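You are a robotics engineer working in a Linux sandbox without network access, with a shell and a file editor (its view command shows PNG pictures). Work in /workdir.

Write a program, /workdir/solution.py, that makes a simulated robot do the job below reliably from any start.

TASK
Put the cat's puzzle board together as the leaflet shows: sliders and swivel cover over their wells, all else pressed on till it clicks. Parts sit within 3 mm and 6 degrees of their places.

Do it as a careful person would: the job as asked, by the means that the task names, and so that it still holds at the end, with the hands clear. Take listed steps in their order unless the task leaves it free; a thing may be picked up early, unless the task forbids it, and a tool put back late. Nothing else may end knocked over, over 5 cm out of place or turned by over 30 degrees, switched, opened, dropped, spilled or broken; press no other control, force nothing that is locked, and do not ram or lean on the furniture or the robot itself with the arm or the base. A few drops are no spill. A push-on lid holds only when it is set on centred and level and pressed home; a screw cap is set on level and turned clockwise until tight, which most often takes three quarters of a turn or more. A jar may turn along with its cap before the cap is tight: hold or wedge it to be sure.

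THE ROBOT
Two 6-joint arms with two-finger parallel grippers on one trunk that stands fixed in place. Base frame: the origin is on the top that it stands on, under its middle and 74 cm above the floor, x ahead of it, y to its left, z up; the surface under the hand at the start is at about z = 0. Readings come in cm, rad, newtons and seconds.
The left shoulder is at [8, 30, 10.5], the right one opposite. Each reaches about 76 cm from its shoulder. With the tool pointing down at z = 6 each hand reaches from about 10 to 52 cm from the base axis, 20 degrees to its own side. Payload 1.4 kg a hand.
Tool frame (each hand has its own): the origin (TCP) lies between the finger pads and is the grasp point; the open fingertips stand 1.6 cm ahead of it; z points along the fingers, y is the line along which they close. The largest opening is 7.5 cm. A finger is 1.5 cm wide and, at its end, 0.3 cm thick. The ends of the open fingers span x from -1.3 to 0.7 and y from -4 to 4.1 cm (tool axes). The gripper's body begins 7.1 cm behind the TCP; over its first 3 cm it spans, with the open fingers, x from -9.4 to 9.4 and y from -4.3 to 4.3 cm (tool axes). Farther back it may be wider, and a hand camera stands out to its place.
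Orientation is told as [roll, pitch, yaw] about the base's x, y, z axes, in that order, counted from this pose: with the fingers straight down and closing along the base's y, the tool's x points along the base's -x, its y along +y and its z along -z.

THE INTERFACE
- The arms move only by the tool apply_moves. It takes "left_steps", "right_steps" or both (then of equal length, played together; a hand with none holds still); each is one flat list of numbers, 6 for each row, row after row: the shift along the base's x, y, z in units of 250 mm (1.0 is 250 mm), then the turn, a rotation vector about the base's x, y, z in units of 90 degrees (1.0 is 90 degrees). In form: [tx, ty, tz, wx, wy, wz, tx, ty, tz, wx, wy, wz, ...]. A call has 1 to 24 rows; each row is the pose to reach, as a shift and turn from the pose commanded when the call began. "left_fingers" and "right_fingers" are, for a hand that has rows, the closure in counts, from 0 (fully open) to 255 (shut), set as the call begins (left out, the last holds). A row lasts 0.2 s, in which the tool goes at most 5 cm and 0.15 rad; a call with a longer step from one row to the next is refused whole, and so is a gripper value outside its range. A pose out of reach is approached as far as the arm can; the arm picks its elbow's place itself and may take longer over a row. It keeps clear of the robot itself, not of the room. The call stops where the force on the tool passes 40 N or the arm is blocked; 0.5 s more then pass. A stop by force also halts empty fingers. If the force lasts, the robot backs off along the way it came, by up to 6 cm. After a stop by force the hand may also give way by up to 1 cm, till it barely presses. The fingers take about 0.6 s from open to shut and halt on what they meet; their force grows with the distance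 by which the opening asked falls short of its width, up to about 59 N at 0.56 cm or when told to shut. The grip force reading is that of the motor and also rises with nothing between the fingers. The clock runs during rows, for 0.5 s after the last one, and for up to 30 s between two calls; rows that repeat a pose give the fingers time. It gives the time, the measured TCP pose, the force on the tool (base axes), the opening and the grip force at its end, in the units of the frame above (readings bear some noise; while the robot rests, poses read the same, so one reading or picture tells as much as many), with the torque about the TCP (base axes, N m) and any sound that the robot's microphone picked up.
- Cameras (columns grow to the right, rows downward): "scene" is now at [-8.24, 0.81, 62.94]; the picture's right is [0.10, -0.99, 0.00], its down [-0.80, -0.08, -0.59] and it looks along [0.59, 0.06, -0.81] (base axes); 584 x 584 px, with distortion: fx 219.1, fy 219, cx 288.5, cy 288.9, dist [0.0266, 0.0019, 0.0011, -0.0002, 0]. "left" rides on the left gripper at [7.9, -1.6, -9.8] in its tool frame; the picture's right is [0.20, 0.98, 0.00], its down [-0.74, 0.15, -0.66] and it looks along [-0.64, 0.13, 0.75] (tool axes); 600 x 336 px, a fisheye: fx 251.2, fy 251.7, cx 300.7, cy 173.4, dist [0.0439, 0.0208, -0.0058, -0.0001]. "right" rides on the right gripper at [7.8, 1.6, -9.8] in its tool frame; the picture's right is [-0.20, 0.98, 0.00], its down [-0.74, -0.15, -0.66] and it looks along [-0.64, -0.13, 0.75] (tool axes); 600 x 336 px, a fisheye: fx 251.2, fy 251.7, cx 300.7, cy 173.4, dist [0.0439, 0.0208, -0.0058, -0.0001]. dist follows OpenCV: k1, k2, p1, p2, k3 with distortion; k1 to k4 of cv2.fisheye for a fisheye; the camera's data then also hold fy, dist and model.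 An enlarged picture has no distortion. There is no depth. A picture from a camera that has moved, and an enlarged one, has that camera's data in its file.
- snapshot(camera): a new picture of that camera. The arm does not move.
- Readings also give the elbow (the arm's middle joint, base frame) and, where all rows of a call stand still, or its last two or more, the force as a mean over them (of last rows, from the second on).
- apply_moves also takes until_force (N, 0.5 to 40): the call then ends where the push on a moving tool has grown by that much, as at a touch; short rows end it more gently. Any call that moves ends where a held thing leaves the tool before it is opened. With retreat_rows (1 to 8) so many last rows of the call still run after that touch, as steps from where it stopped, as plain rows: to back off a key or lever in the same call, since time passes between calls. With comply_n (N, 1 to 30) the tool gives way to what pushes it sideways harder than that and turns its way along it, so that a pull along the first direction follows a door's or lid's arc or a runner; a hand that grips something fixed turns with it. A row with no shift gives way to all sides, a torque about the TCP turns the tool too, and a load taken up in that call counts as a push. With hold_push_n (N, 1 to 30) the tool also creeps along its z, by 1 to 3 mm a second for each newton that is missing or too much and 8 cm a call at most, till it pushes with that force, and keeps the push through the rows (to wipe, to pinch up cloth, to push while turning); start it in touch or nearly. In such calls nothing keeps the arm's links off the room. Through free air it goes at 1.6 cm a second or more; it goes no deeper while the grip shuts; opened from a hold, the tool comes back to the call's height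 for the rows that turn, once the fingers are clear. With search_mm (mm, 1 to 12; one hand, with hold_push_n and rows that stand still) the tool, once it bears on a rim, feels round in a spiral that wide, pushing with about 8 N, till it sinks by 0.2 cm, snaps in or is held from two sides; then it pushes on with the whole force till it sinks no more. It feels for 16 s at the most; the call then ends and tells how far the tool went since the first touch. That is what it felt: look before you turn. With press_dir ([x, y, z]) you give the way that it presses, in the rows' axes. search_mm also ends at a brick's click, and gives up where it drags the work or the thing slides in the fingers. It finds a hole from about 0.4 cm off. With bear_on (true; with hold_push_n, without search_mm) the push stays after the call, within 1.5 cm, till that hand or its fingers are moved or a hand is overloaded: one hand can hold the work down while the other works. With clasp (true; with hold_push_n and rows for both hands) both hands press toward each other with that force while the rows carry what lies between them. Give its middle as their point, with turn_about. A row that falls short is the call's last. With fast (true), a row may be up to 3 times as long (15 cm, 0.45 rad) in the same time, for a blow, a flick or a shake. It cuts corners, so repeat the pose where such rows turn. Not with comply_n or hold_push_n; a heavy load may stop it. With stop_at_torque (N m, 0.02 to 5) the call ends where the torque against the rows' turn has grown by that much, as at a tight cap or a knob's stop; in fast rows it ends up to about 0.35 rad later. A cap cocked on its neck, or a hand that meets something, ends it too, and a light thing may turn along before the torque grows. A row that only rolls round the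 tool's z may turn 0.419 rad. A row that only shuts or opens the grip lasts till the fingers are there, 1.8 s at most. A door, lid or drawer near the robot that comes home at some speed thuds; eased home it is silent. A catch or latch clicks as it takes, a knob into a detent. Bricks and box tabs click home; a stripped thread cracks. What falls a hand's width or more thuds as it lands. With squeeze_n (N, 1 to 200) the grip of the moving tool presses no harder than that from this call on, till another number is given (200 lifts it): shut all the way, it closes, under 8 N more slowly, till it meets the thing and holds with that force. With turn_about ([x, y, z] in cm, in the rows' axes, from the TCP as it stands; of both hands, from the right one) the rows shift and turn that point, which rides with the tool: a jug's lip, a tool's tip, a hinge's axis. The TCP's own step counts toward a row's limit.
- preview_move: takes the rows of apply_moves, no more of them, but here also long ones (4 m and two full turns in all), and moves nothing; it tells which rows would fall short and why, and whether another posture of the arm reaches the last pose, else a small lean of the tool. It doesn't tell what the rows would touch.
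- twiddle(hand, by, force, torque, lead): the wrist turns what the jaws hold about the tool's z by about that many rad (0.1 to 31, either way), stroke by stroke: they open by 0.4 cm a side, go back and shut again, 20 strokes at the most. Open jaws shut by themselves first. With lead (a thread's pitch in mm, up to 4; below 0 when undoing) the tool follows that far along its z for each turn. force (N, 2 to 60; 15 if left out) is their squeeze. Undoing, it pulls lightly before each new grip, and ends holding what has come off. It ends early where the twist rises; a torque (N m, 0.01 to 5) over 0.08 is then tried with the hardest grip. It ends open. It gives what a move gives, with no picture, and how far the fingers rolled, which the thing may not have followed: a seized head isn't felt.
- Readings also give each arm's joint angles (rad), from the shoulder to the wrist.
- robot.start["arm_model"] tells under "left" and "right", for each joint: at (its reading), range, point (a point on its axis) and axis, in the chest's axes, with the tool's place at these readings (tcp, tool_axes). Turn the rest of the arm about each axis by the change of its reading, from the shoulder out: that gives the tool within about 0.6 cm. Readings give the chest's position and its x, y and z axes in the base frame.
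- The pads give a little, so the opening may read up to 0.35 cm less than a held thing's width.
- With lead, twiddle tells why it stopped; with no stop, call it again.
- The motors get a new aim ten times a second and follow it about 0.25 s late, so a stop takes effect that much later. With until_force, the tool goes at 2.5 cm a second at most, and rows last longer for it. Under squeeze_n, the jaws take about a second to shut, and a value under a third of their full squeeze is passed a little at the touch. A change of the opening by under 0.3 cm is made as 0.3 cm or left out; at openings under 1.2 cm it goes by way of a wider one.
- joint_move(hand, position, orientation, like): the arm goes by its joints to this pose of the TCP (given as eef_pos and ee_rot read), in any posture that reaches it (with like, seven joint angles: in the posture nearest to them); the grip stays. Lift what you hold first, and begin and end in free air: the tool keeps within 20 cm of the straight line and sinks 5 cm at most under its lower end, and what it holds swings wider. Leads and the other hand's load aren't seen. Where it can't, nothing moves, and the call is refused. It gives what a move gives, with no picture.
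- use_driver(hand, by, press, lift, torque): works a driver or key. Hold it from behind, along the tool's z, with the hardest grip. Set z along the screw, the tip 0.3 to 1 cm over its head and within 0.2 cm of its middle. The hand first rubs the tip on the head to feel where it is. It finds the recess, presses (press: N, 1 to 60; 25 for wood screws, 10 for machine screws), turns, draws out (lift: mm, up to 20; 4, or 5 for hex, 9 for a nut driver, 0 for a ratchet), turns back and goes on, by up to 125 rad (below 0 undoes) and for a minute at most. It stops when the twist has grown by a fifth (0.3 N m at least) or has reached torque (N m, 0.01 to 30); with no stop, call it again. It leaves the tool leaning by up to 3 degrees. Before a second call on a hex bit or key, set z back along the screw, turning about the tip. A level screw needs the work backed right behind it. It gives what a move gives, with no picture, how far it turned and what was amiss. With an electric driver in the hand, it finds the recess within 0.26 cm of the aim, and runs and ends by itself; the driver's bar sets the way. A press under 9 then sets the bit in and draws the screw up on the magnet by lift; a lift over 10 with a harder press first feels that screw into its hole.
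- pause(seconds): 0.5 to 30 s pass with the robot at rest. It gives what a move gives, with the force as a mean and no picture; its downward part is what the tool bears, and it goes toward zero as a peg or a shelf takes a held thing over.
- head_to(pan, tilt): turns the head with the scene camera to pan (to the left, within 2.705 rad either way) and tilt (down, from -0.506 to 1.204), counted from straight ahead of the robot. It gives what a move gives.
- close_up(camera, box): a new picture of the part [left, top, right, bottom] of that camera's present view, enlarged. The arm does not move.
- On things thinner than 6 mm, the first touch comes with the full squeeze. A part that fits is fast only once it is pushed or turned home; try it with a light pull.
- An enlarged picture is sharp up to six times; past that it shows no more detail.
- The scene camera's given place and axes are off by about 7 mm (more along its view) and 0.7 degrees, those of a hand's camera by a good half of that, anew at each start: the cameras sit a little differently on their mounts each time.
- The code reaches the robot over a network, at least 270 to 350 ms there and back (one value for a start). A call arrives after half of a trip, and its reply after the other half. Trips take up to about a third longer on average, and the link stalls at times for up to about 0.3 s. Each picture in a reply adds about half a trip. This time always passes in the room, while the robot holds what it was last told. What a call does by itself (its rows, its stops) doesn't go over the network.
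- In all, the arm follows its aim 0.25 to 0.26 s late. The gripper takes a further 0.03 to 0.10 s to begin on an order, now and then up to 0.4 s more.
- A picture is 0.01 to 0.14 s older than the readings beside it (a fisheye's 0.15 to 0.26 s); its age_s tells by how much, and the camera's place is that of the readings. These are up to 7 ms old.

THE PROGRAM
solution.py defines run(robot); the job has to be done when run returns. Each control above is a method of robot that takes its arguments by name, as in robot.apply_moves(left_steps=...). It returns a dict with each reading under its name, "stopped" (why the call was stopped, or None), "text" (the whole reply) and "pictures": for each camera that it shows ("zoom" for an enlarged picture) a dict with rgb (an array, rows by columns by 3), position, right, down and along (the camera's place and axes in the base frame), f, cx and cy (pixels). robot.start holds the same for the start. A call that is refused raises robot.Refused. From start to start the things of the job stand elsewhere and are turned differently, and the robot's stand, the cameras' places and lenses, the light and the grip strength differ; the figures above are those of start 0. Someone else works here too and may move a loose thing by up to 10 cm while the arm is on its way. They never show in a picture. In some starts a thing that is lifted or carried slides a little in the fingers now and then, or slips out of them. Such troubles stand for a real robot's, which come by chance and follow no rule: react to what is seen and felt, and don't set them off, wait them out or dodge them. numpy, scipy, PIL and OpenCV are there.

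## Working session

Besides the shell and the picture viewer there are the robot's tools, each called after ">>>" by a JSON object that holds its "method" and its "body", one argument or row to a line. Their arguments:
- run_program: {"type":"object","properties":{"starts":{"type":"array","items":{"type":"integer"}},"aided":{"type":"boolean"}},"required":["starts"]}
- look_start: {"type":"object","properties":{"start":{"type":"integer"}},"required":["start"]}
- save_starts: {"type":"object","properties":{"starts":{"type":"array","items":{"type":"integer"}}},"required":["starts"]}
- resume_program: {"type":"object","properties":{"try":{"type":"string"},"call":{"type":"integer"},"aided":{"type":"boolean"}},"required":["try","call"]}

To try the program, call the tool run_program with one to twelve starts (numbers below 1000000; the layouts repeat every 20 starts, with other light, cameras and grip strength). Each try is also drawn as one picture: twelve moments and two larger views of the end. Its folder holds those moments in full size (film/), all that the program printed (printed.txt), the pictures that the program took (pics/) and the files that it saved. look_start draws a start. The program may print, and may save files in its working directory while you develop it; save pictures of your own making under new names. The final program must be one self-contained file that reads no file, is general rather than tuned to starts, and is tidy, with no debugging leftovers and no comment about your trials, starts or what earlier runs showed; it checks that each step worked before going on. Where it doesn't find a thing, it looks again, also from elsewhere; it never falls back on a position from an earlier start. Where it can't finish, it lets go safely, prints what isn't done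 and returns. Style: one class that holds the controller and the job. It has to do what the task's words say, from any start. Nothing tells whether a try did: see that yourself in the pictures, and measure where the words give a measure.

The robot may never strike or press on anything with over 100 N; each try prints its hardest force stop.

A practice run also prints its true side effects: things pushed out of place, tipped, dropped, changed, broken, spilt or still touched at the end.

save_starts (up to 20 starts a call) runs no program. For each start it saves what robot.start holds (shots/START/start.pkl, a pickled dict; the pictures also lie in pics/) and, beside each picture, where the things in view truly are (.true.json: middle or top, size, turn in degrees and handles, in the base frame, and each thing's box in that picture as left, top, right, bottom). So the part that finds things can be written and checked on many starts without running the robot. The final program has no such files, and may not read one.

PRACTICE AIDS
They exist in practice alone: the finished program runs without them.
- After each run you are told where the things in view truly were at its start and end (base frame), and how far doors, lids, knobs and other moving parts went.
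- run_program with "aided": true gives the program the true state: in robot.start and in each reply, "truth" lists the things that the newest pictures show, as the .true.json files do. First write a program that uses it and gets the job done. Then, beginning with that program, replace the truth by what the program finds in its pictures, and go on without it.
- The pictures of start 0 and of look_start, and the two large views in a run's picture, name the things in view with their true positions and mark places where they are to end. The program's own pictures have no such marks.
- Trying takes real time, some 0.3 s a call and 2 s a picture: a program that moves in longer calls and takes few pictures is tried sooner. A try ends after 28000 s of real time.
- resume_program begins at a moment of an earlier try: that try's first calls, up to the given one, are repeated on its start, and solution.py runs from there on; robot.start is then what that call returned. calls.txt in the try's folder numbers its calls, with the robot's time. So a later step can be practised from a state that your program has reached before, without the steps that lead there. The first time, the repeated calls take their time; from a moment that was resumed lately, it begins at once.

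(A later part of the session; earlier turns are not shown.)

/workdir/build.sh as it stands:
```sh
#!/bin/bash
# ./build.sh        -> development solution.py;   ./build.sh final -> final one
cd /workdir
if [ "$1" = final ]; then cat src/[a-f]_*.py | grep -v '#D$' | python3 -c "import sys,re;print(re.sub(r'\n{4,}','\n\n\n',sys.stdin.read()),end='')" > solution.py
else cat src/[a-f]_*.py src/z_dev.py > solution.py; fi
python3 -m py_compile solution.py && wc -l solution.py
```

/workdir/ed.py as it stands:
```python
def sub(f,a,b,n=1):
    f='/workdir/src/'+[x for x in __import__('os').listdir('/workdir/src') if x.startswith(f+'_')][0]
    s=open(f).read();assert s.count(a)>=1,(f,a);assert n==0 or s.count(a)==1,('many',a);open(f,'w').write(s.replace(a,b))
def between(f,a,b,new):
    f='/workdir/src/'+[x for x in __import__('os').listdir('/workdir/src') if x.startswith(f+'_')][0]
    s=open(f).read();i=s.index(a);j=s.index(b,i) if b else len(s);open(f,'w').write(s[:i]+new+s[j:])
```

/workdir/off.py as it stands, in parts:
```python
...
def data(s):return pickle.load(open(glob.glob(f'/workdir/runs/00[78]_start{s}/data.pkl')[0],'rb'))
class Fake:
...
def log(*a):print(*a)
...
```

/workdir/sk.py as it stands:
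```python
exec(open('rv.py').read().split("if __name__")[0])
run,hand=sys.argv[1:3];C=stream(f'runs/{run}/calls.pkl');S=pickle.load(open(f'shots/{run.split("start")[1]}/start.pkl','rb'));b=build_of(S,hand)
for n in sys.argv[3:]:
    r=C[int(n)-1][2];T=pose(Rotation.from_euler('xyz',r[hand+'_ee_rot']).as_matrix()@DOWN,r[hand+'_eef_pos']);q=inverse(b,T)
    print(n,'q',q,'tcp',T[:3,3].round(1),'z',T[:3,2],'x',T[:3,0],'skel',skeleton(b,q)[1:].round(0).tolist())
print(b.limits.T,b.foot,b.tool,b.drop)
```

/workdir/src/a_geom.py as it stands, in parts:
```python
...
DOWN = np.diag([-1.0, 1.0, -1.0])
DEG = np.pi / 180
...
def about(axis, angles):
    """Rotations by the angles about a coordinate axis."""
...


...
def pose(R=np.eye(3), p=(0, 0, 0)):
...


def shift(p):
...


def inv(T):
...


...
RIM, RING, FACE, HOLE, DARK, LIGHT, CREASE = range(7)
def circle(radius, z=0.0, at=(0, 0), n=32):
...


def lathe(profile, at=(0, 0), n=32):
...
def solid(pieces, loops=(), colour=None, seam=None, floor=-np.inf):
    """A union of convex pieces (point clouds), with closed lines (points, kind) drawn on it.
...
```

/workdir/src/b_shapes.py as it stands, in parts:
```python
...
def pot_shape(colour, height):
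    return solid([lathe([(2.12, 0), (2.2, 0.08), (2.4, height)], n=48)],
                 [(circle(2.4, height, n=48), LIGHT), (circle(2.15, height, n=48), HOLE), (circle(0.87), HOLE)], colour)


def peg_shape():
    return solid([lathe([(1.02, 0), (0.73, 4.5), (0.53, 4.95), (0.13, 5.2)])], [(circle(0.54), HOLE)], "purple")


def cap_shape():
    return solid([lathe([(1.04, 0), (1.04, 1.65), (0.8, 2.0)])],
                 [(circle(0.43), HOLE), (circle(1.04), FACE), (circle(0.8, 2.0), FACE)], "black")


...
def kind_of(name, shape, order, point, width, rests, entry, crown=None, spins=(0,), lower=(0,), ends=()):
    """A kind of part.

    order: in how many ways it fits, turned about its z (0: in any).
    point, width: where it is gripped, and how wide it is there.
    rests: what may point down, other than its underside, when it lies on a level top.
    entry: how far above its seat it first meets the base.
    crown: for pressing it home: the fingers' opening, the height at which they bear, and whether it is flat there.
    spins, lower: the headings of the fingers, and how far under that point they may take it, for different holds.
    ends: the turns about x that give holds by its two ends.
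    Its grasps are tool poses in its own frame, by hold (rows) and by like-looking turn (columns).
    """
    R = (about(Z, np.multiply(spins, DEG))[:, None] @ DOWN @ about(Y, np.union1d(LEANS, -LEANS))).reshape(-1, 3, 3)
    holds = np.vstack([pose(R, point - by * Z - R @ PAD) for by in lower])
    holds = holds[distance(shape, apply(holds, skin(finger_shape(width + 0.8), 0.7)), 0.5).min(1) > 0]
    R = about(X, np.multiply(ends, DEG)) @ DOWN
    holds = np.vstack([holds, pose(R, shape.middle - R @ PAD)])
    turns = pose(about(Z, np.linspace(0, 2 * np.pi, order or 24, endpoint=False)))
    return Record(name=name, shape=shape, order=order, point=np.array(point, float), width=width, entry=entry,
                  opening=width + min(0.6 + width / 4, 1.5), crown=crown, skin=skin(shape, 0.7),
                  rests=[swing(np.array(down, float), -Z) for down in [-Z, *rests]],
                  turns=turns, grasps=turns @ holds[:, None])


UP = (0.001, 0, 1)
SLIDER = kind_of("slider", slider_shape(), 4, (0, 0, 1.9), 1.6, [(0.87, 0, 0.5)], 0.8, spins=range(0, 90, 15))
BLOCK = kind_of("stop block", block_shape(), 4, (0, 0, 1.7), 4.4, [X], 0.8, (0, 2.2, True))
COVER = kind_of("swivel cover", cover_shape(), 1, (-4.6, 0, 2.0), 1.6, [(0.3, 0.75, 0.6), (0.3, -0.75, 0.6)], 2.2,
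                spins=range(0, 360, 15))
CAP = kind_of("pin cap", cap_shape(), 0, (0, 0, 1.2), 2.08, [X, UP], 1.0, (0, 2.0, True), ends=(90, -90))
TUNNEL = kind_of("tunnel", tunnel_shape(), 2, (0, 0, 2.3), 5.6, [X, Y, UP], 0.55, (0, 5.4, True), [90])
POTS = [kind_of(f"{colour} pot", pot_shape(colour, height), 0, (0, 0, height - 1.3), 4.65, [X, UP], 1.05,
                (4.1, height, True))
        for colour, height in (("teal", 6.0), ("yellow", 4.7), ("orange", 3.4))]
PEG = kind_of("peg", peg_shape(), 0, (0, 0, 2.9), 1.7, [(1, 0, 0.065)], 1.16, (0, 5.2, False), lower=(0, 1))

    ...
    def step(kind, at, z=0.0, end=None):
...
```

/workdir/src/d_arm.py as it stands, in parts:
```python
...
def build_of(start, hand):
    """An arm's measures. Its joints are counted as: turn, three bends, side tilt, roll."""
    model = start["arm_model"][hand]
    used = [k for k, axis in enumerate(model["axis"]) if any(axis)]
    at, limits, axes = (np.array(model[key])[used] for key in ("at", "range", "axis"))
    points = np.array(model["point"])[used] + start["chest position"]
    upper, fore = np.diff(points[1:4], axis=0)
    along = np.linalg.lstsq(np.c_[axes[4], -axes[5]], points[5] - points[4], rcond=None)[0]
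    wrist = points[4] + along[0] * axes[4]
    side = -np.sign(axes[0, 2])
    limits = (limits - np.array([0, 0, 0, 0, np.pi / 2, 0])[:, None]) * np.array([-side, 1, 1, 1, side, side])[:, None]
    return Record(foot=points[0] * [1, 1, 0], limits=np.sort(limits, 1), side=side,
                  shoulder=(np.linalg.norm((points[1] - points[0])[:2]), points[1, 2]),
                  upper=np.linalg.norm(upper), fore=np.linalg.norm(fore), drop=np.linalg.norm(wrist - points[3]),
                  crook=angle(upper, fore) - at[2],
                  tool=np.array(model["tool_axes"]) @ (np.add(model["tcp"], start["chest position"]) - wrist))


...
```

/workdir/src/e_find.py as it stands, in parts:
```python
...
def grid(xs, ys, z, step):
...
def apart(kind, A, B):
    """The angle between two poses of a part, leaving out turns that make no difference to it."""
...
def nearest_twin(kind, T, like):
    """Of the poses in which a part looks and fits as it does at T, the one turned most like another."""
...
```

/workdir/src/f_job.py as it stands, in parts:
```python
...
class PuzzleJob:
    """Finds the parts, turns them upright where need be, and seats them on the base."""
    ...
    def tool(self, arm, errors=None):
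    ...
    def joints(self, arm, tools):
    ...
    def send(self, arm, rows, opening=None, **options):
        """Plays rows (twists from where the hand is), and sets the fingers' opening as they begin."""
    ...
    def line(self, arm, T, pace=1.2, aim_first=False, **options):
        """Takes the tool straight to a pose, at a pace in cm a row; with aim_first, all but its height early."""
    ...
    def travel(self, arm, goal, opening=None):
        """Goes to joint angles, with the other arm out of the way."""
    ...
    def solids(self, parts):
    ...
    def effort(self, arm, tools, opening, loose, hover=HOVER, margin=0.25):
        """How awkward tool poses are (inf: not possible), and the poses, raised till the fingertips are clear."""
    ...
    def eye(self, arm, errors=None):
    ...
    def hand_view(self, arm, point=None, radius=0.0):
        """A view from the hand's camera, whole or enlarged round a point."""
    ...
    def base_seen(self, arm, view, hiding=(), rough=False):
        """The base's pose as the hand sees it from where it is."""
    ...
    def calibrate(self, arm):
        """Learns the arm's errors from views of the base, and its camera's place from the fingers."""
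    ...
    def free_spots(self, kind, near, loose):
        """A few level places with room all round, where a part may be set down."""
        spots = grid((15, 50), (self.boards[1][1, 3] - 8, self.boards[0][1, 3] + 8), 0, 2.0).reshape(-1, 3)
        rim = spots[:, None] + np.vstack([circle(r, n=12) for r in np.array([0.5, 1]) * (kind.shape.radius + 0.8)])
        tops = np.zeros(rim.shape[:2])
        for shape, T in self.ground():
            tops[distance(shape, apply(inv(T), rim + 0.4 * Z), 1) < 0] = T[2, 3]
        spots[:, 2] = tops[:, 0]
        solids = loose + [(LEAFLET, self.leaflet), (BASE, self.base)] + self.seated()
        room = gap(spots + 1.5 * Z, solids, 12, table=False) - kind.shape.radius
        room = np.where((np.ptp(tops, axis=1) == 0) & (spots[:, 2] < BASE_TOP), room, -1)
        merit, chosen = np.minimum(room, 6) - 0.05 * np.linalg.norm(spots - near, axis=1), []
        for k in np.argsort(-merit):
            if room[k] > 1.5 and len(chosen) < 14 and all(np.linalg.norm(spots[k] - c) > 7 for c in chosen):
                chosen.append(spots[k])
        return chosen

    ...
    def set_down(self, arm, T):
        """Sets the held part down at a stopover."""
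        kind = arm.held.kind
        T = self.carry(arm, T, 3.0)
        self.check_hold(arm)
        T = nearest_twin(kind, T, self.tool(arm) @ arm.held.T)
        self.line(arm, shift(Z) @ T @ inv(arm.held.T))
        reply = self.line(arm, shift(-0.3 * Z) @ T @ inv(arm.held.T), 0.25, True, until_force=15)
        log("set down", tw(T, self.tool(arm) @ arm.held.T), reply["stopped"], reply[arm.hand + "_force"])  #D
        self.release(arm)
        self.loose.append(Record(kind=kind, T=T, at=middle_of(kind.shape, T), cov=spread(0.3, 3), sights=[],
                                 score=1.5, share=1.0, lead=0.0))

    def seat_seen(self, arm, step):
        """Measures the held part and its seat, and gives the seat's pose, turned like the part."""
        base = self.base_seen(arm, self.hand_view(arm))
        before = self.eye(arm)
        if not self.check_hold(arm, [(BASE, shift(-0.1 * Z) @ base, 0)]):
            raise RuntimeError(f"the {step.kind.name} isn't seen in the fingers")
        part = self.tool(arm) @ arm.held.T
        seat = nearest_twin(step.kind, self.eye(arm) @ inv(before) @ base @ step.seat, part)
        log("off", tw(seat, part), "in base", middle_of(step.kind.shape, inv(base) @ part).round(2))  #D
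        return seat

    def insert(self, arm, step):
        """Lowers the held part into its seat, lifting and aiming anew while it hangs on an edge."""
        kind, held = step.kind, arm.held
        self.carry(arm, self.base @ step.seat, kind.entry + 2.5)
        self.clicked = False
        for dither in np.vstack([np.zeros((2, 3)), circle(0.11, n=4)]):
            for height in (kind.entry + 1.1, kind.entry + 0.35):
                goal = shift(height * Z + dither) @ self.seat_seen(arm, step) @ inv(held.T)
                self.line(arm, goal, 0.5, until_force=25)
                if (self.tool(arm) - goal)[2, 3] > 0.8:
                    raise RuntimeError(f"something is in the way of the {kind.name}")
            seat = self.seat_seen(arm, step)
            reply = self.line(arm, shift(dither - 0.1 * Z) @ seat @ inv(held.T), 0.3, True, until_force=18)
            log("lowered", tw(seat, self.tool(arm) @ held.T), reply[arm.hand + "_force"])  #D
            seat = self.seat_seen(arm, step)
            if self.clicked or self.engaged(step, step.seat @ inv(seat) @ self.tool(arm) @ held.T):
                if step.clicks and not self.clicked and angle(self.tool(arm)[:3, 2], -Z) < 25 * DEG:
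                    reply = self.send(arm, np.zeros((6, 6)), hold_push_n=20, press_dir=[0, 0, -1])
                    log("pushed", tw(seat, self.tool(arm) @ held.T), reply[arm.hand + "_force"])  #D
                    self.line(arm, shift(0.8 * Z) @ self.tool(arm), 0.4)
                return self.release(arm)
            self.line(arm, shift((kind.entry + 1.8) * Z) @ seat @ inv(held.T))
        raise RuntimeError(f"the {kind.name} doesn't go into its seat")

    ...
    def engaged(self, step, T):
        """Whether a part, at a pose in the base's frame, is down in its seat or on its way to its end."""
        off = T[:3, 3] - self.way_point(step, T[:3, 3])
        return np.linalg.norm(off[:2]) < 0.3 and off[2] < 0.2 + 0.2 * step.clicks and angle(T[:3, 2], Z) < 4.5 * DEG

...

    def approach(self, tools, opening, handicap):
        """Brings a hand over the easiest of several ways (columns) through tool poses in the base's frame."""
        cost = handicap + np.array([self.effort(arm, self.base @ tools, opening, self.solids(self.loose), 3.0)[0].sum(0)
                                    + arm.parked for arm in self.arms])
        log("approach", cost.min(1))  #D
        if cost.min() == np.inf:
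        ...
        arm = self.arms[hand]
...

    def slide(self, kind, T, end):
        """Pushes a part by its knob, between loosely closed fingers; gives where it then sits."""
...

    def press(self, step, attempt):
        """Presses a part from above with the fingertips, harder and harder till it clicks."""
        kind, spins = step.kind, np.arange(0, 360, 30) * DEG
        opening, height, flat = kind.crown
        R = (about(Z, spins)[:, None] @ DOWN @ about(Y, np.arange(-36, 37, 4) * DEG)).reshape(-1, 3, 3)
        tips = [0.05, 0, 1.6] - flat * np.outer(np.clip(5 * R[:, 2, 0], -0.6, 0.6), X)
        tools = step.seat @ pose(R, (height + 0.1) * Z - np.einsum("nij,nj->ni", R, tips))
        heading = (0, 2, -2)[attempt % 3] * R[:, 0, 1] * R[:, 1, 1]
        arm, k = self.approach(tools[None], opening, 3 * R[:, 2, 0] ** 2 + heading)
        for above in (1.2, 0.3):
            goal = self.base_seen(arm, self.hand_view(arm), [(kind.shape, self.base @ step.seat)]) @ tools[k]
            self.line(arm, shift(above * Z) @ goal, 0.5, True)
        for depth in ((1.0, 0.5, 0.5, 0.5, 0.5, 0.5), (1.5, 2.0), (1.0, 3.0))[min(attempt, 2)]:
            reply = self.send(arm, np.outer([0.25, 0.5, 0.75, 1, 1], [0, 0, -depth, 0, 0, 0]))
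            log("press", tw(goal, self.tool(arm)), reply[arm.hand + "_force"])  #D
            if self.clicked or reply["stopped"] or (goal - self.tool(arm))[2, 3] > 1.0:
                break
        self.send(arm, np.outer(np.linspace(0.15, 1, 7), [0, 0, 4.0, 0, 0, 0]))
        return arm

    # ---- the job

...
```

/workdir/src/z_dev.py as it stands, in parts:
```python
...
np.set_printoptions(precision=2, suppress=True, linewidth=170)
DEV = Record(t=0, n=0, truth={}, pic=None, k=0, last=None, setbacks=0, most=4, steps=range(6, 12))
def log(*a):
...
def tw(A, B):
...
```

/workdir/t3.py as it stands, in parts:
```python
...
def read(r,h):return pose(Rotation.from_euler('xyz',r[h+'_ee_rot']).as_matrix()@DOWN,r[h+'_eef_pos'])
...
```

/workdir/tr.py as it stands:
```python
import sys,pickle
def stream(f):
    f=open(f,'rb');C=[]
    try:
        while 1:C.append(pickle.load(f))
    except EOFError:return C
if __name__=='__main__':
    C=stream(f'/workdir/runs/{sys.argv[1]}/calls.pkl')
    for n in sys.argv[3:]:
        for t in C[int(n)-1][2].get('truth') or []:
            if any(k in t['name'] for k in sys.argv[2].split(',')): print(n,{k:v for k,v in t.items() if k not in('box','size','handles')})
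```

```bash
cd /workdir && python3 - <<'E'
from ed import *
between('b','def peg_shape','def cap_shape','''def peg_shape():
    dome = [(0.825 * np.cos(a), 4.35 + 0.85 * np.sin(a)) for a in np.array([0, 22, 44, 65, 84]) * DEG]
    return solid([lathe([(1.055, 0)] + dome)], [(circle(0.56), HOLE)], "purple")


''')
sub('b','(circle(0.87), HOLE)','(circle(0.9), HOLE)')
sub('b','''    crown: for pressing it home: the fingers' opening, the height at which they bear, and whether it is flat there.
''','''    crown: how it is pressed home; see pressed.
''')
sub('b','''UP = (0.001, 0, 1)
''','''def pressed(height, flat=True, opening=0.0, sunk=0.0, leans=range(-36, 37, 4)):
    """Where the fingertips press a part: their height, whether it is flat there, and how far under its top that is."""
    return Record(height=height, flat=flat, opening=opening, sunk=sunk, leans=np.multiply(leans, DEG))


def wedged(height):
    """A pot is pressed from inside, on its floor or its rim, leaning so that the fingers' edges form an even wedge."""
    return pressed(max(height - 2.6, 1.4), False, 1.5, 2.6, [-21])


UP = (0.001, 0, 1)
''')
sub('b','0.8, (0, 2.2, True))','0.8, pressed(2.2))')
sub('b','1.0, (0, 2.0, True), ends','1.0, pressed(2.0), ends')
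sub('b','0.55, (0, 5.4, True), [90])','0.55, pressed(5.4), [90])')
sub('b','''4.65, [X, UP], 1.05,
                (4.1, height, True))''','''4.65, [X, UP], 1.05, wedged(height))''')
sub('b','(0, 0, 2.9), 1.7, [(1, 0, 0.065)], 1.16, (0, 5.2, False), lower','(0, 0, 2.9), 1.85, [(1, 0, 0.06)], 1.16, pressed(5.2, False), lower')
sub('d','''    return Record(foot=points[0] * [1, 1, 0], limits=np.sort(limits, 1), side=side,''','''    limits = np.sort(limits, 1)
    limits[0, int(side < 0)] = -1.45 * side  # Turned farther inward, the wrist would meet the trunk.
    return Record(foot=points[0] * [1, 1, 0], limits=limits, side=side,''')
sub('f','spots = grid((15, 50),','spots = grid((18, 50),')
between('f','    def approach','    def slide','''    def approach(self, tools, opening, handicap, height=3.0):
        """Brings a hand over the easiest of several ways (columns) through tool poses in the base's frame."""
        loose = self.solids(self.loose)
        cost = handicap + np.array([self.effort(arm, self.base @ tools, opening, loose, height)[0].sum(0) + arm.parked
                                    for arm in self.arms])
        log("approach", cost.min(1))  #D
        if cost.min() == np.inf:
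            raise RuntimeError("a seated part is out of reach")
        hand, way = np.unravel_index(cost.argmin(), cost.shape)
        arm = self.arms[hand]
        self.calibrate(arm)
        self.travel(arm, self.joints(arm, shift(height * Z) @ self.base @ tools[0, way]), opening)
        return arm, way

''')
between('f','    def press(','    # ---- the job','''    def press(self, step, attempt):
        """Presses a part from above with the fingertips, harder and harder till it clicks."""
        kind, crown = step.kind, step.kind.crown
        R = (about(Z, np.arange(0, 360, 20) * DEG)[:, None] @ DOWN @ about(Y, crown.leans)).reshape(-1, 3, 3)
        tips = [0.05, 0, 1.6] - crown.flat * np.outer(np.clip(5 * R[:, 2, 0], -0.6, 0.6), X)
        tools = step.seat @ pose(R, (crown.height + 0.1) * Z - np.einsum("nij,nj->ni", R, tips))
        heading = (0, 2, -2)[attempt % 3] * R[:, 0, 1] * R[:, 1, 1]
        arm, k = self.approach(tools[None], crown.opening, 3 * R[:, 2, 0] ** 2 + heading, 2.5 + crown.sunk)
        for above in (1.2, 0.3):
            goal = self.base_seen(arm, self.hand_view(arm), [(kind.shape, self.base @ step.seat)]) @ tools[k]
            self.line(arm, shift(above * Z) @ goal, 0.5, True)
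        for depth in ((1.0, 0.5, 0.5, 0.5, 0.5, 0.5), (1.5, 2.0), (1.0, 3.0))[min(attempt, 2)]:
            reply = self.send(arm, np.outer([0.25, 0.5, 0.75, 1, 1], [0, 0, -depth, 0, 0, 0]))
            log("press", tw(goal, self.tool(arm)), reply[arm.hand + "_force"], arm.opening)  #D
            if self.clicked or reply["stopped"] or (goal - self.tool(arm))[2, 3] > 1.0 + crown.sunk / 2:
                break
        self.send(arm, np.outer(np.linspace(0.1, 1, 10), [0, 0, 4.5 + crown.sunk, 0, 0, 0]), 0)
        return arm

''')
sub('f','off[2] < 0.2 + 0.2 * step.clicks and angle','off[2] < min(0.45 * step.kind.entry, 0.5) and angle')
sub('f','''                goal = shift(height * Z + dither) @ self.seat_seen(arm, step) @ inv(held.T)
''','''                goal = shift(height * Z + dither) @ self.seat_seen(arm, step) @ inv(held.T)
''')
sub('f','''        seat = nearest_twin(step.kind, self.eye(arm) @ inv(before) @ base @ step.seat, part)
''','''        seat = nearest_twin(step.kind, self.eye(arm) @ inv(before) @ base @ step.seat, part)
        if apart(step.kind, seat, part) > 12 * DEG:
            raise RuntimeError(f"the {step.kind.name} has turned in the fingers")
''')
sub('f','''        self.line(arm, shift(Z) @ T @ inv(arm.held.T))
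''','''        self.line(arm, shift(Z) @ T @ inv(arm.held.T), 0.5, until_force=25)
''')
sub('z','steps=range(6, 12)','steps=[6, 7, 8, 9, 10, 11]')
E
./build.sh; python3 - <<'E'
exec(open('/workdir/off.py').read().split("if __name__")[0])
j=PuzzleJob(Fake(data(3)));print([a.build.limits[0] for a in j.arms],[a.build.side for a in j.arms],PEG.grasps.shape)
E
```

```text
1816 solution.py
[array([-1.45,  2.58]), array([-2.58,  1.45])] [np.float64(1.0), np.float64(-1.0)] (46, 24, 4, 4)
```

>>> {"method": "run_program", "body": {
  "starts": [0,3,16,19],
  "aided": true
}}

```text
start 0: the program ran to its end; ended at 1033 s after 695 calls; force stops 0; side effects: none; picture: runs/015_start0/film.png
truly, at the start (base frame, cm): cat puzzle base middle [27.6, 8.8, 2.0], turned -90.0 degrees; green slider middle [36.3, -15.2, 2.3], turned 124.0 degrees; green slider middle [21.5, -24.7, 2.2], turned -24.0 degrees; yellow swivel cover middle [31.5, -28.0, 2.3], turned -90.0 degrees; teal treat pot middle [22.2, 39.8, 3.0], turned -148.0 degrees; yellow treat pot middle [47.0, 46.1, 2.9], turned -52.0 degrees; orange treat pot middle [38.2, 31.3, 2.5], turned 75.0 degrees; purple peg middle [33.1, 46.0, 1.7], turned -34.0 degrees; purple peg middle [42.8, 39.1, 1.7], turned -94.0 degrees; purple peg middle [34.3, 38.1, 1.7], turned -12.0 degrees; red stop block middle [45.5, -16.5, 1.9], turned -136.0 degrees; blue tunnel middle [45.9, -30.3, 3.5], turned 71.0 degrees; black pin cap middle [23.6, -33.3, 1.8], turned -69.0 degrees; slider board middle [34.0, -23.5, 0.4], turned -90.0 degrees; treat pot board middle [34.0, 37.5, 0.4], turned -90.0 degrees; cat puzzle leaflet middle [60.5, 13.0, 13.3], turned -95.0 degrees
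truly, at the end (base frame, cm): cat puzzle base middle [27.6, 8.8, 2.0], turned -90.0 degrees; green slider middle [36.3, -15.2, 2.3], turned 124.0 degrees; green slider middle [21.5, -24.7, 2.2], turned -24.0 degrees; yellow swivel cover middle [31.5, -28.0, 2.3], turned -90.0 degrees; teal treat pot middle [34.8, 21.3, 4.8], turned 166.0 degrees; yellow treat pot middle [34.8, 14.3, 4.2], turned -101.0 degrees; orange treat pot middle [34.8, 7.3, 3.5], turned 40.0 degrees; purple peg middle [32.8, 45.8, 1.8], turned -20.0 degrees; purple peg middle [44.5, 14.2, 2.6], turned 95.0 degrees; purple peg middle [28.0, 17.8, 4.4], turned 82.0 degrees; red stop block middle [45.5, -16.5, 1.9], turned -136.0 degrees; blue tunnel middle [45.9, -30.3, 3.5], turned 71.0 degrees; black pin cap middle [23.6, -33.3, 1.8], turned -69.0 degrees; treat pot board middle [33.4, 37.4, 0.4], turned -88.0 degrees
setback the peg doesn't go into its seat
setback the peg doesn't go into its seat
setback the peg doesn't go into its seat
setback the peg doesn't go into its seat
setback the peg doesn't go into its seat
not done: peg, peg

start 3: the program ran to its end; ended at 929 s after 579 calls; force stops 0; side effects: none; picture: runs/015_start3/film.png
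truly, at the start (base frame, cm): cat puzzle base middle [36.8, -6.8, 2.0], turned -92.0 degrees; green slider middle [30.5, -32.5, 2.3], turned -90.0 degrees; green slider middle [38.5, -32.5, 2.3], turned -90.0 degrees; yellow swivel cover middle [28.8, -39.6, 2.3], turned -174.0 degrees; teal treat pot middle [39.0, 17.5, 3.8], turned -90.0 degrees; yellow treat pot middle [28.8, 32.3, 3.2], turned 98.0 degrees; orange treat pot middle [37.7, 32.1, 2.5], turned -151.0 degrees; purple peg middle [45.4, 24.6, 1.7], turned 44.0 degrees; purple peg middle [28.4, 22.3, 1.7], turned -124.0 degrees; purple peg middle [45.4, 30.6, 1.7], turned 95.0 degrees; red stop block middle [47.0, -32.5, 1.9], turned -90.0 degrees; blue tunnel middle [50.2, -43.5, 3.5], turned -82.0 degrees; black pin cap middle [39.2, -25.3, 1.2], turned 88.0 degrees; treat pot board middle [39.0, 22.5, 0.4], turned -90.0 degrees; slider board middle [39.0, -38.5, 0.4], turned -90.0 degrees; cat puzzle leaflet middle [66.9, -9.9, 13.3], turned -88.0 degrees
truly, at the end (base frame, cm): cat puzzle base middle [36.8, -6.8, 2.0], turned -92.0 degrees; green slider middle [30.5, -32.5, 2.3], turned -90.0 degrees; green slider middle [38.5, -32.5, 2.3], turned -90.0 degrees; yellow swivel cover middle [28.8, -39.6, 2.3], turned -174.0 degrees; teal treat pot middle [44.5, 5.4, 4.8], turned -93.0 degrees; yellow treat pot middle [44.2, -1.6, 4.2], turned 39.0 degrees; orange treat pot middle [44.0, -8.6, 3.5], turned 154.0 degrees; purple peg middle [8.6, -5.4, 1.0], turned 25.0 degrees; purple peg middle [34.3, 19.5, 3.4], turned -101.0 degrees; purple peg middle [45.1, 30.6, 1.7], turned 166.0 degrees; red stop block middle [47.0, -32.5, 1.9], turned -90.0 degrees; blue tunnel middle [50.2, -43.5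, 3.5], turned -82.0 degrees; black pin cap middle [39.2, -25.3, 1.2], turned 88.0 degrees; slider board middle [39.0, -38.5, 0.4], turned -90.0 degrees
setback the fingers didn't close on the peg
setback the peg doesn't go into its seat
setback the peg doesn't go into its seat
setback the peg doesn't go into its seat
setback the peg doesn't go into its seat
not done: peg, peg, peg

start 16: the program ran to its end; ended at 954 s after 596 calls; force stops 0; side effects: none; picture: runs/015_start16/film.png
truly, at the start (base frame, cm): cat puzzle base middle [35.0, -3.0, 2.0], turned -90.0 degrees; green slider middle [30.5, -27.5, 2.3], turned -90.0 degrees; green slider middle [38.5, -27.5, 2.3], turned -90.0 degrees; yellow swivel cover middle [37.3, -40.4, 2.3], turned -71.0 degrees; teal treat pot middle [53.8, 49.9, 2.2], turned -93.0 degrees; yellow treat pot middle [25.6, 26.8, 2.8], turned 137.0 degrees; orange treat pot middle [48.8, 18.7, 2.5], turned 152.0 degrees; purple peg middle [25.9, 36.6, 0.9], turned -152.0 degrees; purple peg middle [32.1, 34.3, 1.7], turned 47.0 degrees; purple peg middle [42.5, 45.6, 1.0], turned 66.0 degrees; red stop block middle [46.2, -25.2, 1.9], turned 48.0 degrees; blue tunnel middle [46.6, -44.5, 3.4], turned 3.0 degrees; black pin cap middle [28.7, -44.8, 1.0], turned 178.0 degrees; treat pot board middle [39.0, 27.5, 0.4], turned -90.0 degrees; slider board middle [39.0, -33.5, 0.4], turned -90.0 degrees; cat puzzle leaflet middle [65.4, -0.5, 13.3], turned -88.0 degrees
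truly, at the end (base frame, cm): cat puzzle base middle [35.0, -3.0, 2.0], turned -90.0 degrees; green slider middle [30.5, -27.5, 2.3], turned -90.0 degrees; green slider middle [38.5, -27.5, 2.3], turned -90.0 degrees; yellow swivel cover middle [37.3, -40.4, 2.3], turned -71.0 degrees; teal treat pot middle [42.2, 9.5, 4.8], turned -116.0 degrees; yellow treat pot middle [42.2, 2.5, 4.2], turned -8.0 degrees; orange treat pot middle [42.2, -4.5, 3.5], turned 117.0 degrees; purple peg middle [25.9, 36.6, 0.9], turned -152.0 degrees; purple peg middle [36.3, 24.5, 3.4], turned 56.0 degrees; purple peg middle [42.5, 45.6, 1.0], turned 66.0 degrees; red stop block middle [46.2, -25.2, 1.9], turned 48.0 degrees; blue tunnel middle [46.6, -44.5, 3.4], turned 3.0 degrees; black pin cap middle [28.7, -44.8, 1.0], turned 178.0 degrees
setback the fingers are held up above the teal pot
setback the peg doesn't go into its seat
setback the peg doesn't go into its seat
setback the peg doesn't go into its seat
setback the peg doesn't go into its seat
not done: peg, peg, peg

start 19: the program ran to its end; ended at 1098 s after 719 calls; force stops 0; side effects: none; picture: runs/015_start19/film.png
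truly, at the start (base frame, cm): cat puzzle base middle [32.1, 2.9, 2.0], turned -93.0 degrees; green slider middle [30.5, -22.5, 2.3], turned -90.0 degrees; green slider middle [38.5, -22.5, 2.3], turned -90.0 degrees; yellow swivel cover middle [38.3, -38.0, 2.3], turned -173.0 degrees; teal treat pot middle [42.6, 29.5, 3.0], turned -58.0 degrees; yellow treat pot middle [31.0, 27.5, 3.2], turned -90.0 degrees; orange treat pot middle [40.3, 42.1, 2.5], turned -175.0 degrees; purple peg middle [56.1, 19.2, 1.0], turned -19.0 degrees; purple peg middle [44.1, 36.9, 1.8], turned 26.0 degrees; purple peg middle [49.5, 36.7, 1.7], turned -104.0 degrees; red stop block middle [49.8, -26.1, 1.9], turned -112.0 degrees; blue tunnel middle [47.5, -34.5, 3.5], turned 5.0 degrees; black pin cap middle [29.7, -30.4, 1.8], turned -136.0 degrees; slider board middle [39.0, -28.5, 0.4], turned -90.0 degrees; treat pot board middle [39.0, 32.5, 0.4], turned -90.0 degrees; cat puzzle leaflet middle [66.6, 2.3, 13.3], turned -93.0 degrees
truly, at the end (base frame, cm): cat puzzle base middle [32.1, 2.9, 2.0], turned -93.0 degrees; green slider middle [30.5, -22.5, 2.3], turned -90.0 degrees; green slider middle [38.5, -22.5, 2.3], turned -90.0 degrees; yellow swivel cover middle [38.3, -38.0, 2.3], turned -173.0 degrees; teal treat pot middle [39.8, 15.1, 4.8], turned -120.0 degrees; yellow treat pot middle [39.5, 8.1, 4.2], turned -109.0 degrees; orange treat pot middle [39.2, 1.1, 3.5], turned 118.0 degrees; purple peg middle [32.9, 29.4, 3.4], turned 110.0 degrees; purple peg middle [32.9, 11.9, 4.5], turned 34.0 degrees; purple peg middle [49.5, 36.7, 1.7], turned -104.0 degrees; red stop block middle [49.8, -26.1, 1.9], turned -112.0 degrees; blue tunnel middle [47.5, -34.5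, 3.5], turned 5.0 degrees; black pin cap middle [29.7, -30.4, 1.8], turned -136.0 degrees
setback the peg doesn't go into its seat
setback the peg doesn't go into its seat
setback the peg doesn't go into its seat
setback the peg doesn't go into its seat
setback the peg doesn't go into its seat
not done: peg, peg
```

```bash
cd /workdir; ls runs/015_start16 | head -20
F='grep -v "^ \|locate left white\|locate right white\| hold m\|approach\|askew"'; n=$(grep "DONE orange" runs/015_start16/log.txt | sed 's/\[\([0-9]*\).*/\1/'); ./lg 015_start16 $n $((n+95)) | eval $F | cut -c1-118 | head -48
```

```text
calls.pkl
calls.txt
film
film.png
log.txt
pics
printed.txt
solution.py
views.pkl
[170|368] measure orange pot m0.96 [-0.8 0.2 0.5] mm [-0. 0. -0.5] deg
[170|368] DONE orange pot
[175|384] sag -0.18 [31.44 34.43 1.93] err [-0.4 -0.1 0.1] true tilt 94
[175|384] plan peg direct inf best 9.4 0 pick 0.5 (0.5 0.0) lean 6 (array([24., 26., 1.]), (-0.1))
[177|392] locate left purple match 0.80 share 1.00 surprise [-0.4 -0.4 0.6] mm [-0.3 -0.5 0.1] deg
[178|395] at grasp [-0.3 -0.8 15. ] mm [-0.1 0.1 0.1] deg None [-0.8, -0.7, 0.6]
[179|397] at grasp [0.2 0.9 -0.2] mm [-0.1 -0.1 0.2] deg None [2.1, -0.1, 0.0]
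[180|398] gripped peg 1.99
[182|400] locate left purple match 0.82 share 0.75 surprise [-0.5 1. -1.6] mm [-0.6 0.6 -2.2] deg
[187|413] said: stopped in row 8 (left hand): touch
[187|413] set down [-0.2 0.6 0.6] mm [0.4 -0.3 -0.1] deg stopped in row 8 (left hand): touch[-3.3, 0.9, 4.0]
[197|443] sag -0.29 [21.23 25.22 1.2 ] err [-0.3 -0. 0.2] true tilt 94
[197|443] plan peg direct inf best 5.5 0 pick 1.8 (0.6 0.0) lean 45 (array([18., 31., 0.]), (1.0))
[201|459] locate left purple match 0.96 share 1.00 surprise [1. -0.4 -1.1] mm [0.2 -0.6 0.5] deg
[202|462] at grasp [-0.2 0.3 14.8] mm [-0.1 0.1 0.1] deg None [-0.5, -2.1, 0.7]
[203|464] at grasp [-0. -0.9 0.6] mm [-0.1 0.1 -0.1] deg None [-0.2, 0.6, 2.3]
[204|465] gripped peg 1.79
[206|467] locate left purple match 0.95 share 0.65 surprise [0.4 -0.5 -1.7] mm [0.9 -0.9 -0.1] deg
[211|480] said: stopped in row 7 (left hand): touch
[211|480] set down [-0.9 -1.7 4.7] mm [-0.9 0.7 0.1] deg stopped in row 7 (left hand): touch[0.2, 0.2, 1.5]
[217|492] sag -0.07 [17.74 30.79 2.63] err [-0.4 -0. 0. ] true tilt 0
[217|492] plan peg direct 0.0 best 0.0 0 pick 0.0 (0.0 0.0) lean 0 None
[221|506] locate left purple match 0.84 share 1.00 surprise [0.3 -0.3 0. ] mm [-0.2 0.6 -0.3] deg
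[222|509] at grasp [1.1 -0.6 14.4] mm [0.1 -0.1 -0.1] deg None [-0.4, 0.2, 1.3]
[223|511] at grasp [0.3 0.3 -0.2] mm [0.1 -0.1 0. ] deg None [0.2, -0.8, 1.5]
[224|512] gripped peg 1.96
[226|514] locate left purple match 0.86 share 0.65 surprise [0. 0.5 -0.4] mm [-0.3 0.5 0.2] deg
[229|518] off [1.9 -0.9 38.8] mm [-0.3 -0.2 0. ] deg in base [-8.93 0.58 6.48]
[232|521] off [-0.1 0.9 22.3] mm [0.1 -0.1 -0. ] deg in base [-9.09 0.38 4.81]
[235|524] off [-0.4 0.3 14.2] mm [0.1 0.2 -0. ] deg in base [-9.03 0.36 4.02]
[236|528] lowered [0.5 0.7 5.4] mm [0. -0.1 0.1] deg [0.0, 0.7, 10.2]
[238|528] off [-0. 0.3 6.2] mm [-0.1 -0.2 -0. ] deg in base [-9.03 0.39 3.22]
[241|530] off [0.7 -0.3 20.4] mm [0.3 0.2 -0. ] deg in base [-8.95 0.48 4.64]
[244|532] off [0.1 -0.7 22.7] mm [-0.1 0.1 0. ] deg in base [-8.93 0.42 4.87]
[247|535] off [-1.1 0.8 15.9] mm [-0.1 -0.1 0. ] deg in base [-9.09 0.29 4.19]
[248|538] lowered [0.4 0.5 5.8] mm [-0.1 -0.2 0.1] deg [1.1, -2.1, 9.9]
[250|538] off [-0. 0.3 6.8] mm [-0.3 -0.4 0. ] deg in base [-9.05 0.37 3.28]
[253|541] off [1. -0.6 22.3] mm [0.2 0.1 -0. ] deg in base [-8.93 0.51 4.83]
[256|543] off [0.1 -0.7 22.1] mm [-0. 0.2 -0. ] deg in base [-8.93 0.41 4.79]
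[259|546] off [1.3 -0.9 16.8] mm [-0.1 0.2 0. ] deg in base [-8.92 0.53 4.27]
[260|549] lowered [0.1 0.2 4.9] mm [-0.5 -0.3 -0. ] deg [4.6, -3.6, 13.3]
[262|549] off [-0.1 0.3 6. ] mm [-0.6 -0.5 -0. ] deg in base [-9.06 0.37 3.2 ]
[265|552] off [2. -0. 21.7] mm [0.4 0.2 -0. ] deg in base [-8.99 0.61 4.76]
```

```bash
cd /workdir && python3 tr.py 015_start16 peg 235 238 250 262 | grep -v "tilt': 9" | cut -c1-140; for s in 0 3 19; do echo == $s; ./lg 015_start$s | awk '/DONE orange/{f=1} f' | grep "lowered\|snap\|pushed\|press\|DONE\|SETB\|measure" | sed 's/ mm.*deg//; s/lowered/lo/' | cut -c1-48 | awk 'NR<=26' | tr '\n' ';'; echo; done
```

```text
235 {'name': 'purple peg', 'centre': [35.3, 6.0, 5.8], 'yaw': 36.0, 'tilt': 1, 'foot_top_z': [3.1, 8.4]}
238 {'name': 'purple peg', 'centre': [35.4, 6.0, 5.0], 'yaw': 36.0, 'tilt': 1, 'foot_top_z': [2.3, 7.6]}
250 {'name': 'purple peg', 'centre': [35.4, 6.0, 5.0], 'yaw': 36.0, 'tilt': 1, 'foot_top_z': [2.4, 7.7]}
262 {'name': 'purple peg', 'centre': [35.4, 6.0, 4.9], 'yaw': 35.0, 'tilt': 1, 'foot_top_z': [2.3, 7.6]}
== 0
[124|241] DONE orange pot;[182|366] lo [-0.1 0.8 4.9] [-0.6, 0.6, 2.6];[185|369] said: heard: snap;[185|369] pushed [-0.1 0.2 0.2] [2.4, -0.1, 18.8;[190|374] measure peg m0.92 [-0.2 0.4 -0.1];[190|374] DONE peg;[231|458] lo [-0. -1. 5.4] [-0.5, 0.3, 2.0];[243|470] lo [0.8 1.6 5.2] [-2.0, 0.2, 2.2];[255|481] lo [-0.2 -0.4 4.8] [0.7, -0.2, 16.6];[267|492] lo [-0.3 0.5 4.9] [2.2, -1.7, 15.6];[279|504] lo [0.2 0.6 5.3] [-2.0, 1.7, 1.0];[291|515] lo [0.2 -0.9 5.6] [-1.5, 1.4, 1.0];[294|518] SETBACK the peg doesn't go into its se;[329|581] lo [-0.1 0.5 4.6] [1.1, -1.1, 14.7];[341|592] lo [0.6 1.6 5.8] [-0.4, 0.4, 3.0];[353|604] lo [0.4 -0.3 5.2] [1.8, -2.1, 14.6];[365|615] lo [0.2 0.9 5.6] [-1.3, 0.5, 2.7];[377|627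] lo [-0.2 0.9 5.5] [-1.2, 0.3, 2.6];[389|638] lo [-0.2 0.4 5.9] [0.5, 0.6, 2.3];[392|640] SETBACK the peg doesn't go into its se;[427|705] lo [-0.1 0.6 5.4] [-5.5, 3.7, 1.1];[439|716] lo [1. 1.1 5.2] [-1.9, 0.9, 1.2];[451|727] lo [0.3 0.6 4.8] [1.7, -0.4, 15.5];[463|739] lo [0.2 0.7 5.6] [0.0, -0.4, 3.1];[475|750] lo [0.2 0.7 6.1] [-4.3, 3.6, 0.8];[487|762] lo [-0.3 0.2 5.8] [0.0, 0.4, 2.0];
== 3
[138|282] DONE orange pot;[171|372] SETBACK the fingers didn't close on th;[219|478] lo [-0.1 0.2 5.2] [4.0, -3.2, 11.5];[231|490] lo [-1.2 1.1 4.7] [-2.6, 2.5, 10.3];[243|502] lo [-0.2 0.4 4.9] [1.1, -2.0, 12.6];[255|514] lo [-1.3 1.4 4.9] [0.1, 0.2, 11.4];[267|526] lo [-0.3 2.3 4.4] [0.4, -1.7, 13.4];[279|538] lo [-0.6 -0. 5. ] [-0.2, -0.6, 12.6];[282|541] SETBACK the peg doesn't go into its se;[315|601] lo [-0.2 0.5 5.1] [4.0, -1.6, 10.9];[327|613] lo [-1.1 1. 4.5] [0.1, -0.4, 14.2];[339|625] lo [-0.5 1.2 4.8] [-0.4, 0.0, 12.2];[351|637] lo [-1.1 1.8 4.7] [1.2, -2.1, 11.6];[363|649] lo [-1.2 1.3 4.5] [0.1, -0.4, 13.8];[375|661] lo [-1.1 -0.1 4.4] [2.6, -0.5, 12.4];[378|664] SETBACK the peg doesn't go into its se;[412|727] lo [-1. 1.1 4.7] [2.2, -1.8, 13.7];[424|739] lo [-1.4 0.6 4.4] [2.9, -3.2, 11.4];[436|751] lo [-1. 1.2 4.8] [2.1, -2.0, 12.7];[448|763] lo [-1.1 1.5 4.7] [1.5, -2.6, 12.1];[460|774] lo [-1.1 1.4 5.1] [0.8, 0.3, 10.0];[472|786] lo [-1.1 1.2 5.2] [0.0, -1.4, 10.4];[475|789] SETBACK the peg doesn't go into its se;[508|849] lo [-1.5 0.9 4.6] [3.0, -1.1, 13.4];[520|861] lo [-0.9 1.6 5. ] [1.9, -2.3, 11.5];[532|873] lo [-1. 1.2 4.6] [2.2, -1.1, 13.4];
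== 19
[120|233] DONE orange pot;[179|359] lo [0.9 0.1 2.4] [-1.1, 0.3, 5.3];[191|370] lo [0.2 0.2 3.4] [2.9, -2.0, 10.1];[194|374] said: heard: snap;[194|374] pushed [0.5 0.4 -0.9] [0.0, -1.8, 15.6;[199|379] measure peg m0.89 [-0.5 0.6 -0.2];[199|379] DONE peg;[256|500] lo [0.3 0.7 4.6] [2.6, -2.9, 12.2];[268|512] lo [-0.2 0.2 3.9] [3.8, -3.3, 14.5];[280|524] lo [-0.4 -0.2 4. ] [3.5, -3.5, 13.7];[292|536] lo [0.3 1.2 4.6] [1.8, -3.0, 12.6];[304|547] lo [-0.1 0.7 4.5] [3.1, -3.7, 11.4];[316|559] lo [0.1 -0.3 3.8] [2.9, -3.3, 11.7];[319|562] SETBACK the peg doesn't go into its se;[354|629] lo [0.2 0.3 4.1] [-1.9, 2.3, 9.7];[366|641] lo [0.2 0.5 4.4] [4.5, -3.5, 11.3];[378|653] lo [0.4 -0.2 4.2] [3.9, -3.7, 12.7];[390|665] lo [0.4 1.3 4.5] [1.9, -3.2, 14.6];[402|676] lo [0.1 1.2 4.3] [2.8, -3.4, 11.7];[414|688] lo [-0.1 0.2 4.6] [1.1, -2.8, 12.8];[417|691] SETBACK the peg doesn't go into its se;[452|758] lo [-0.9 -0.4 4. ] [4.0, -2.1, 13.4];[464|770] lo [0.2 0.3 4.7] [1.6, -2.6, 10.7];[476|782] lo [-0.2 0.4 4.1] [-0.1, 0.0, 12.7];[488|794] lo [-0.8 1.3 4.2] [3.5, -4.9, 13.0];[500|806] lo [0. 0.1 3.9] [5.0, -4.0, 14.1];
```

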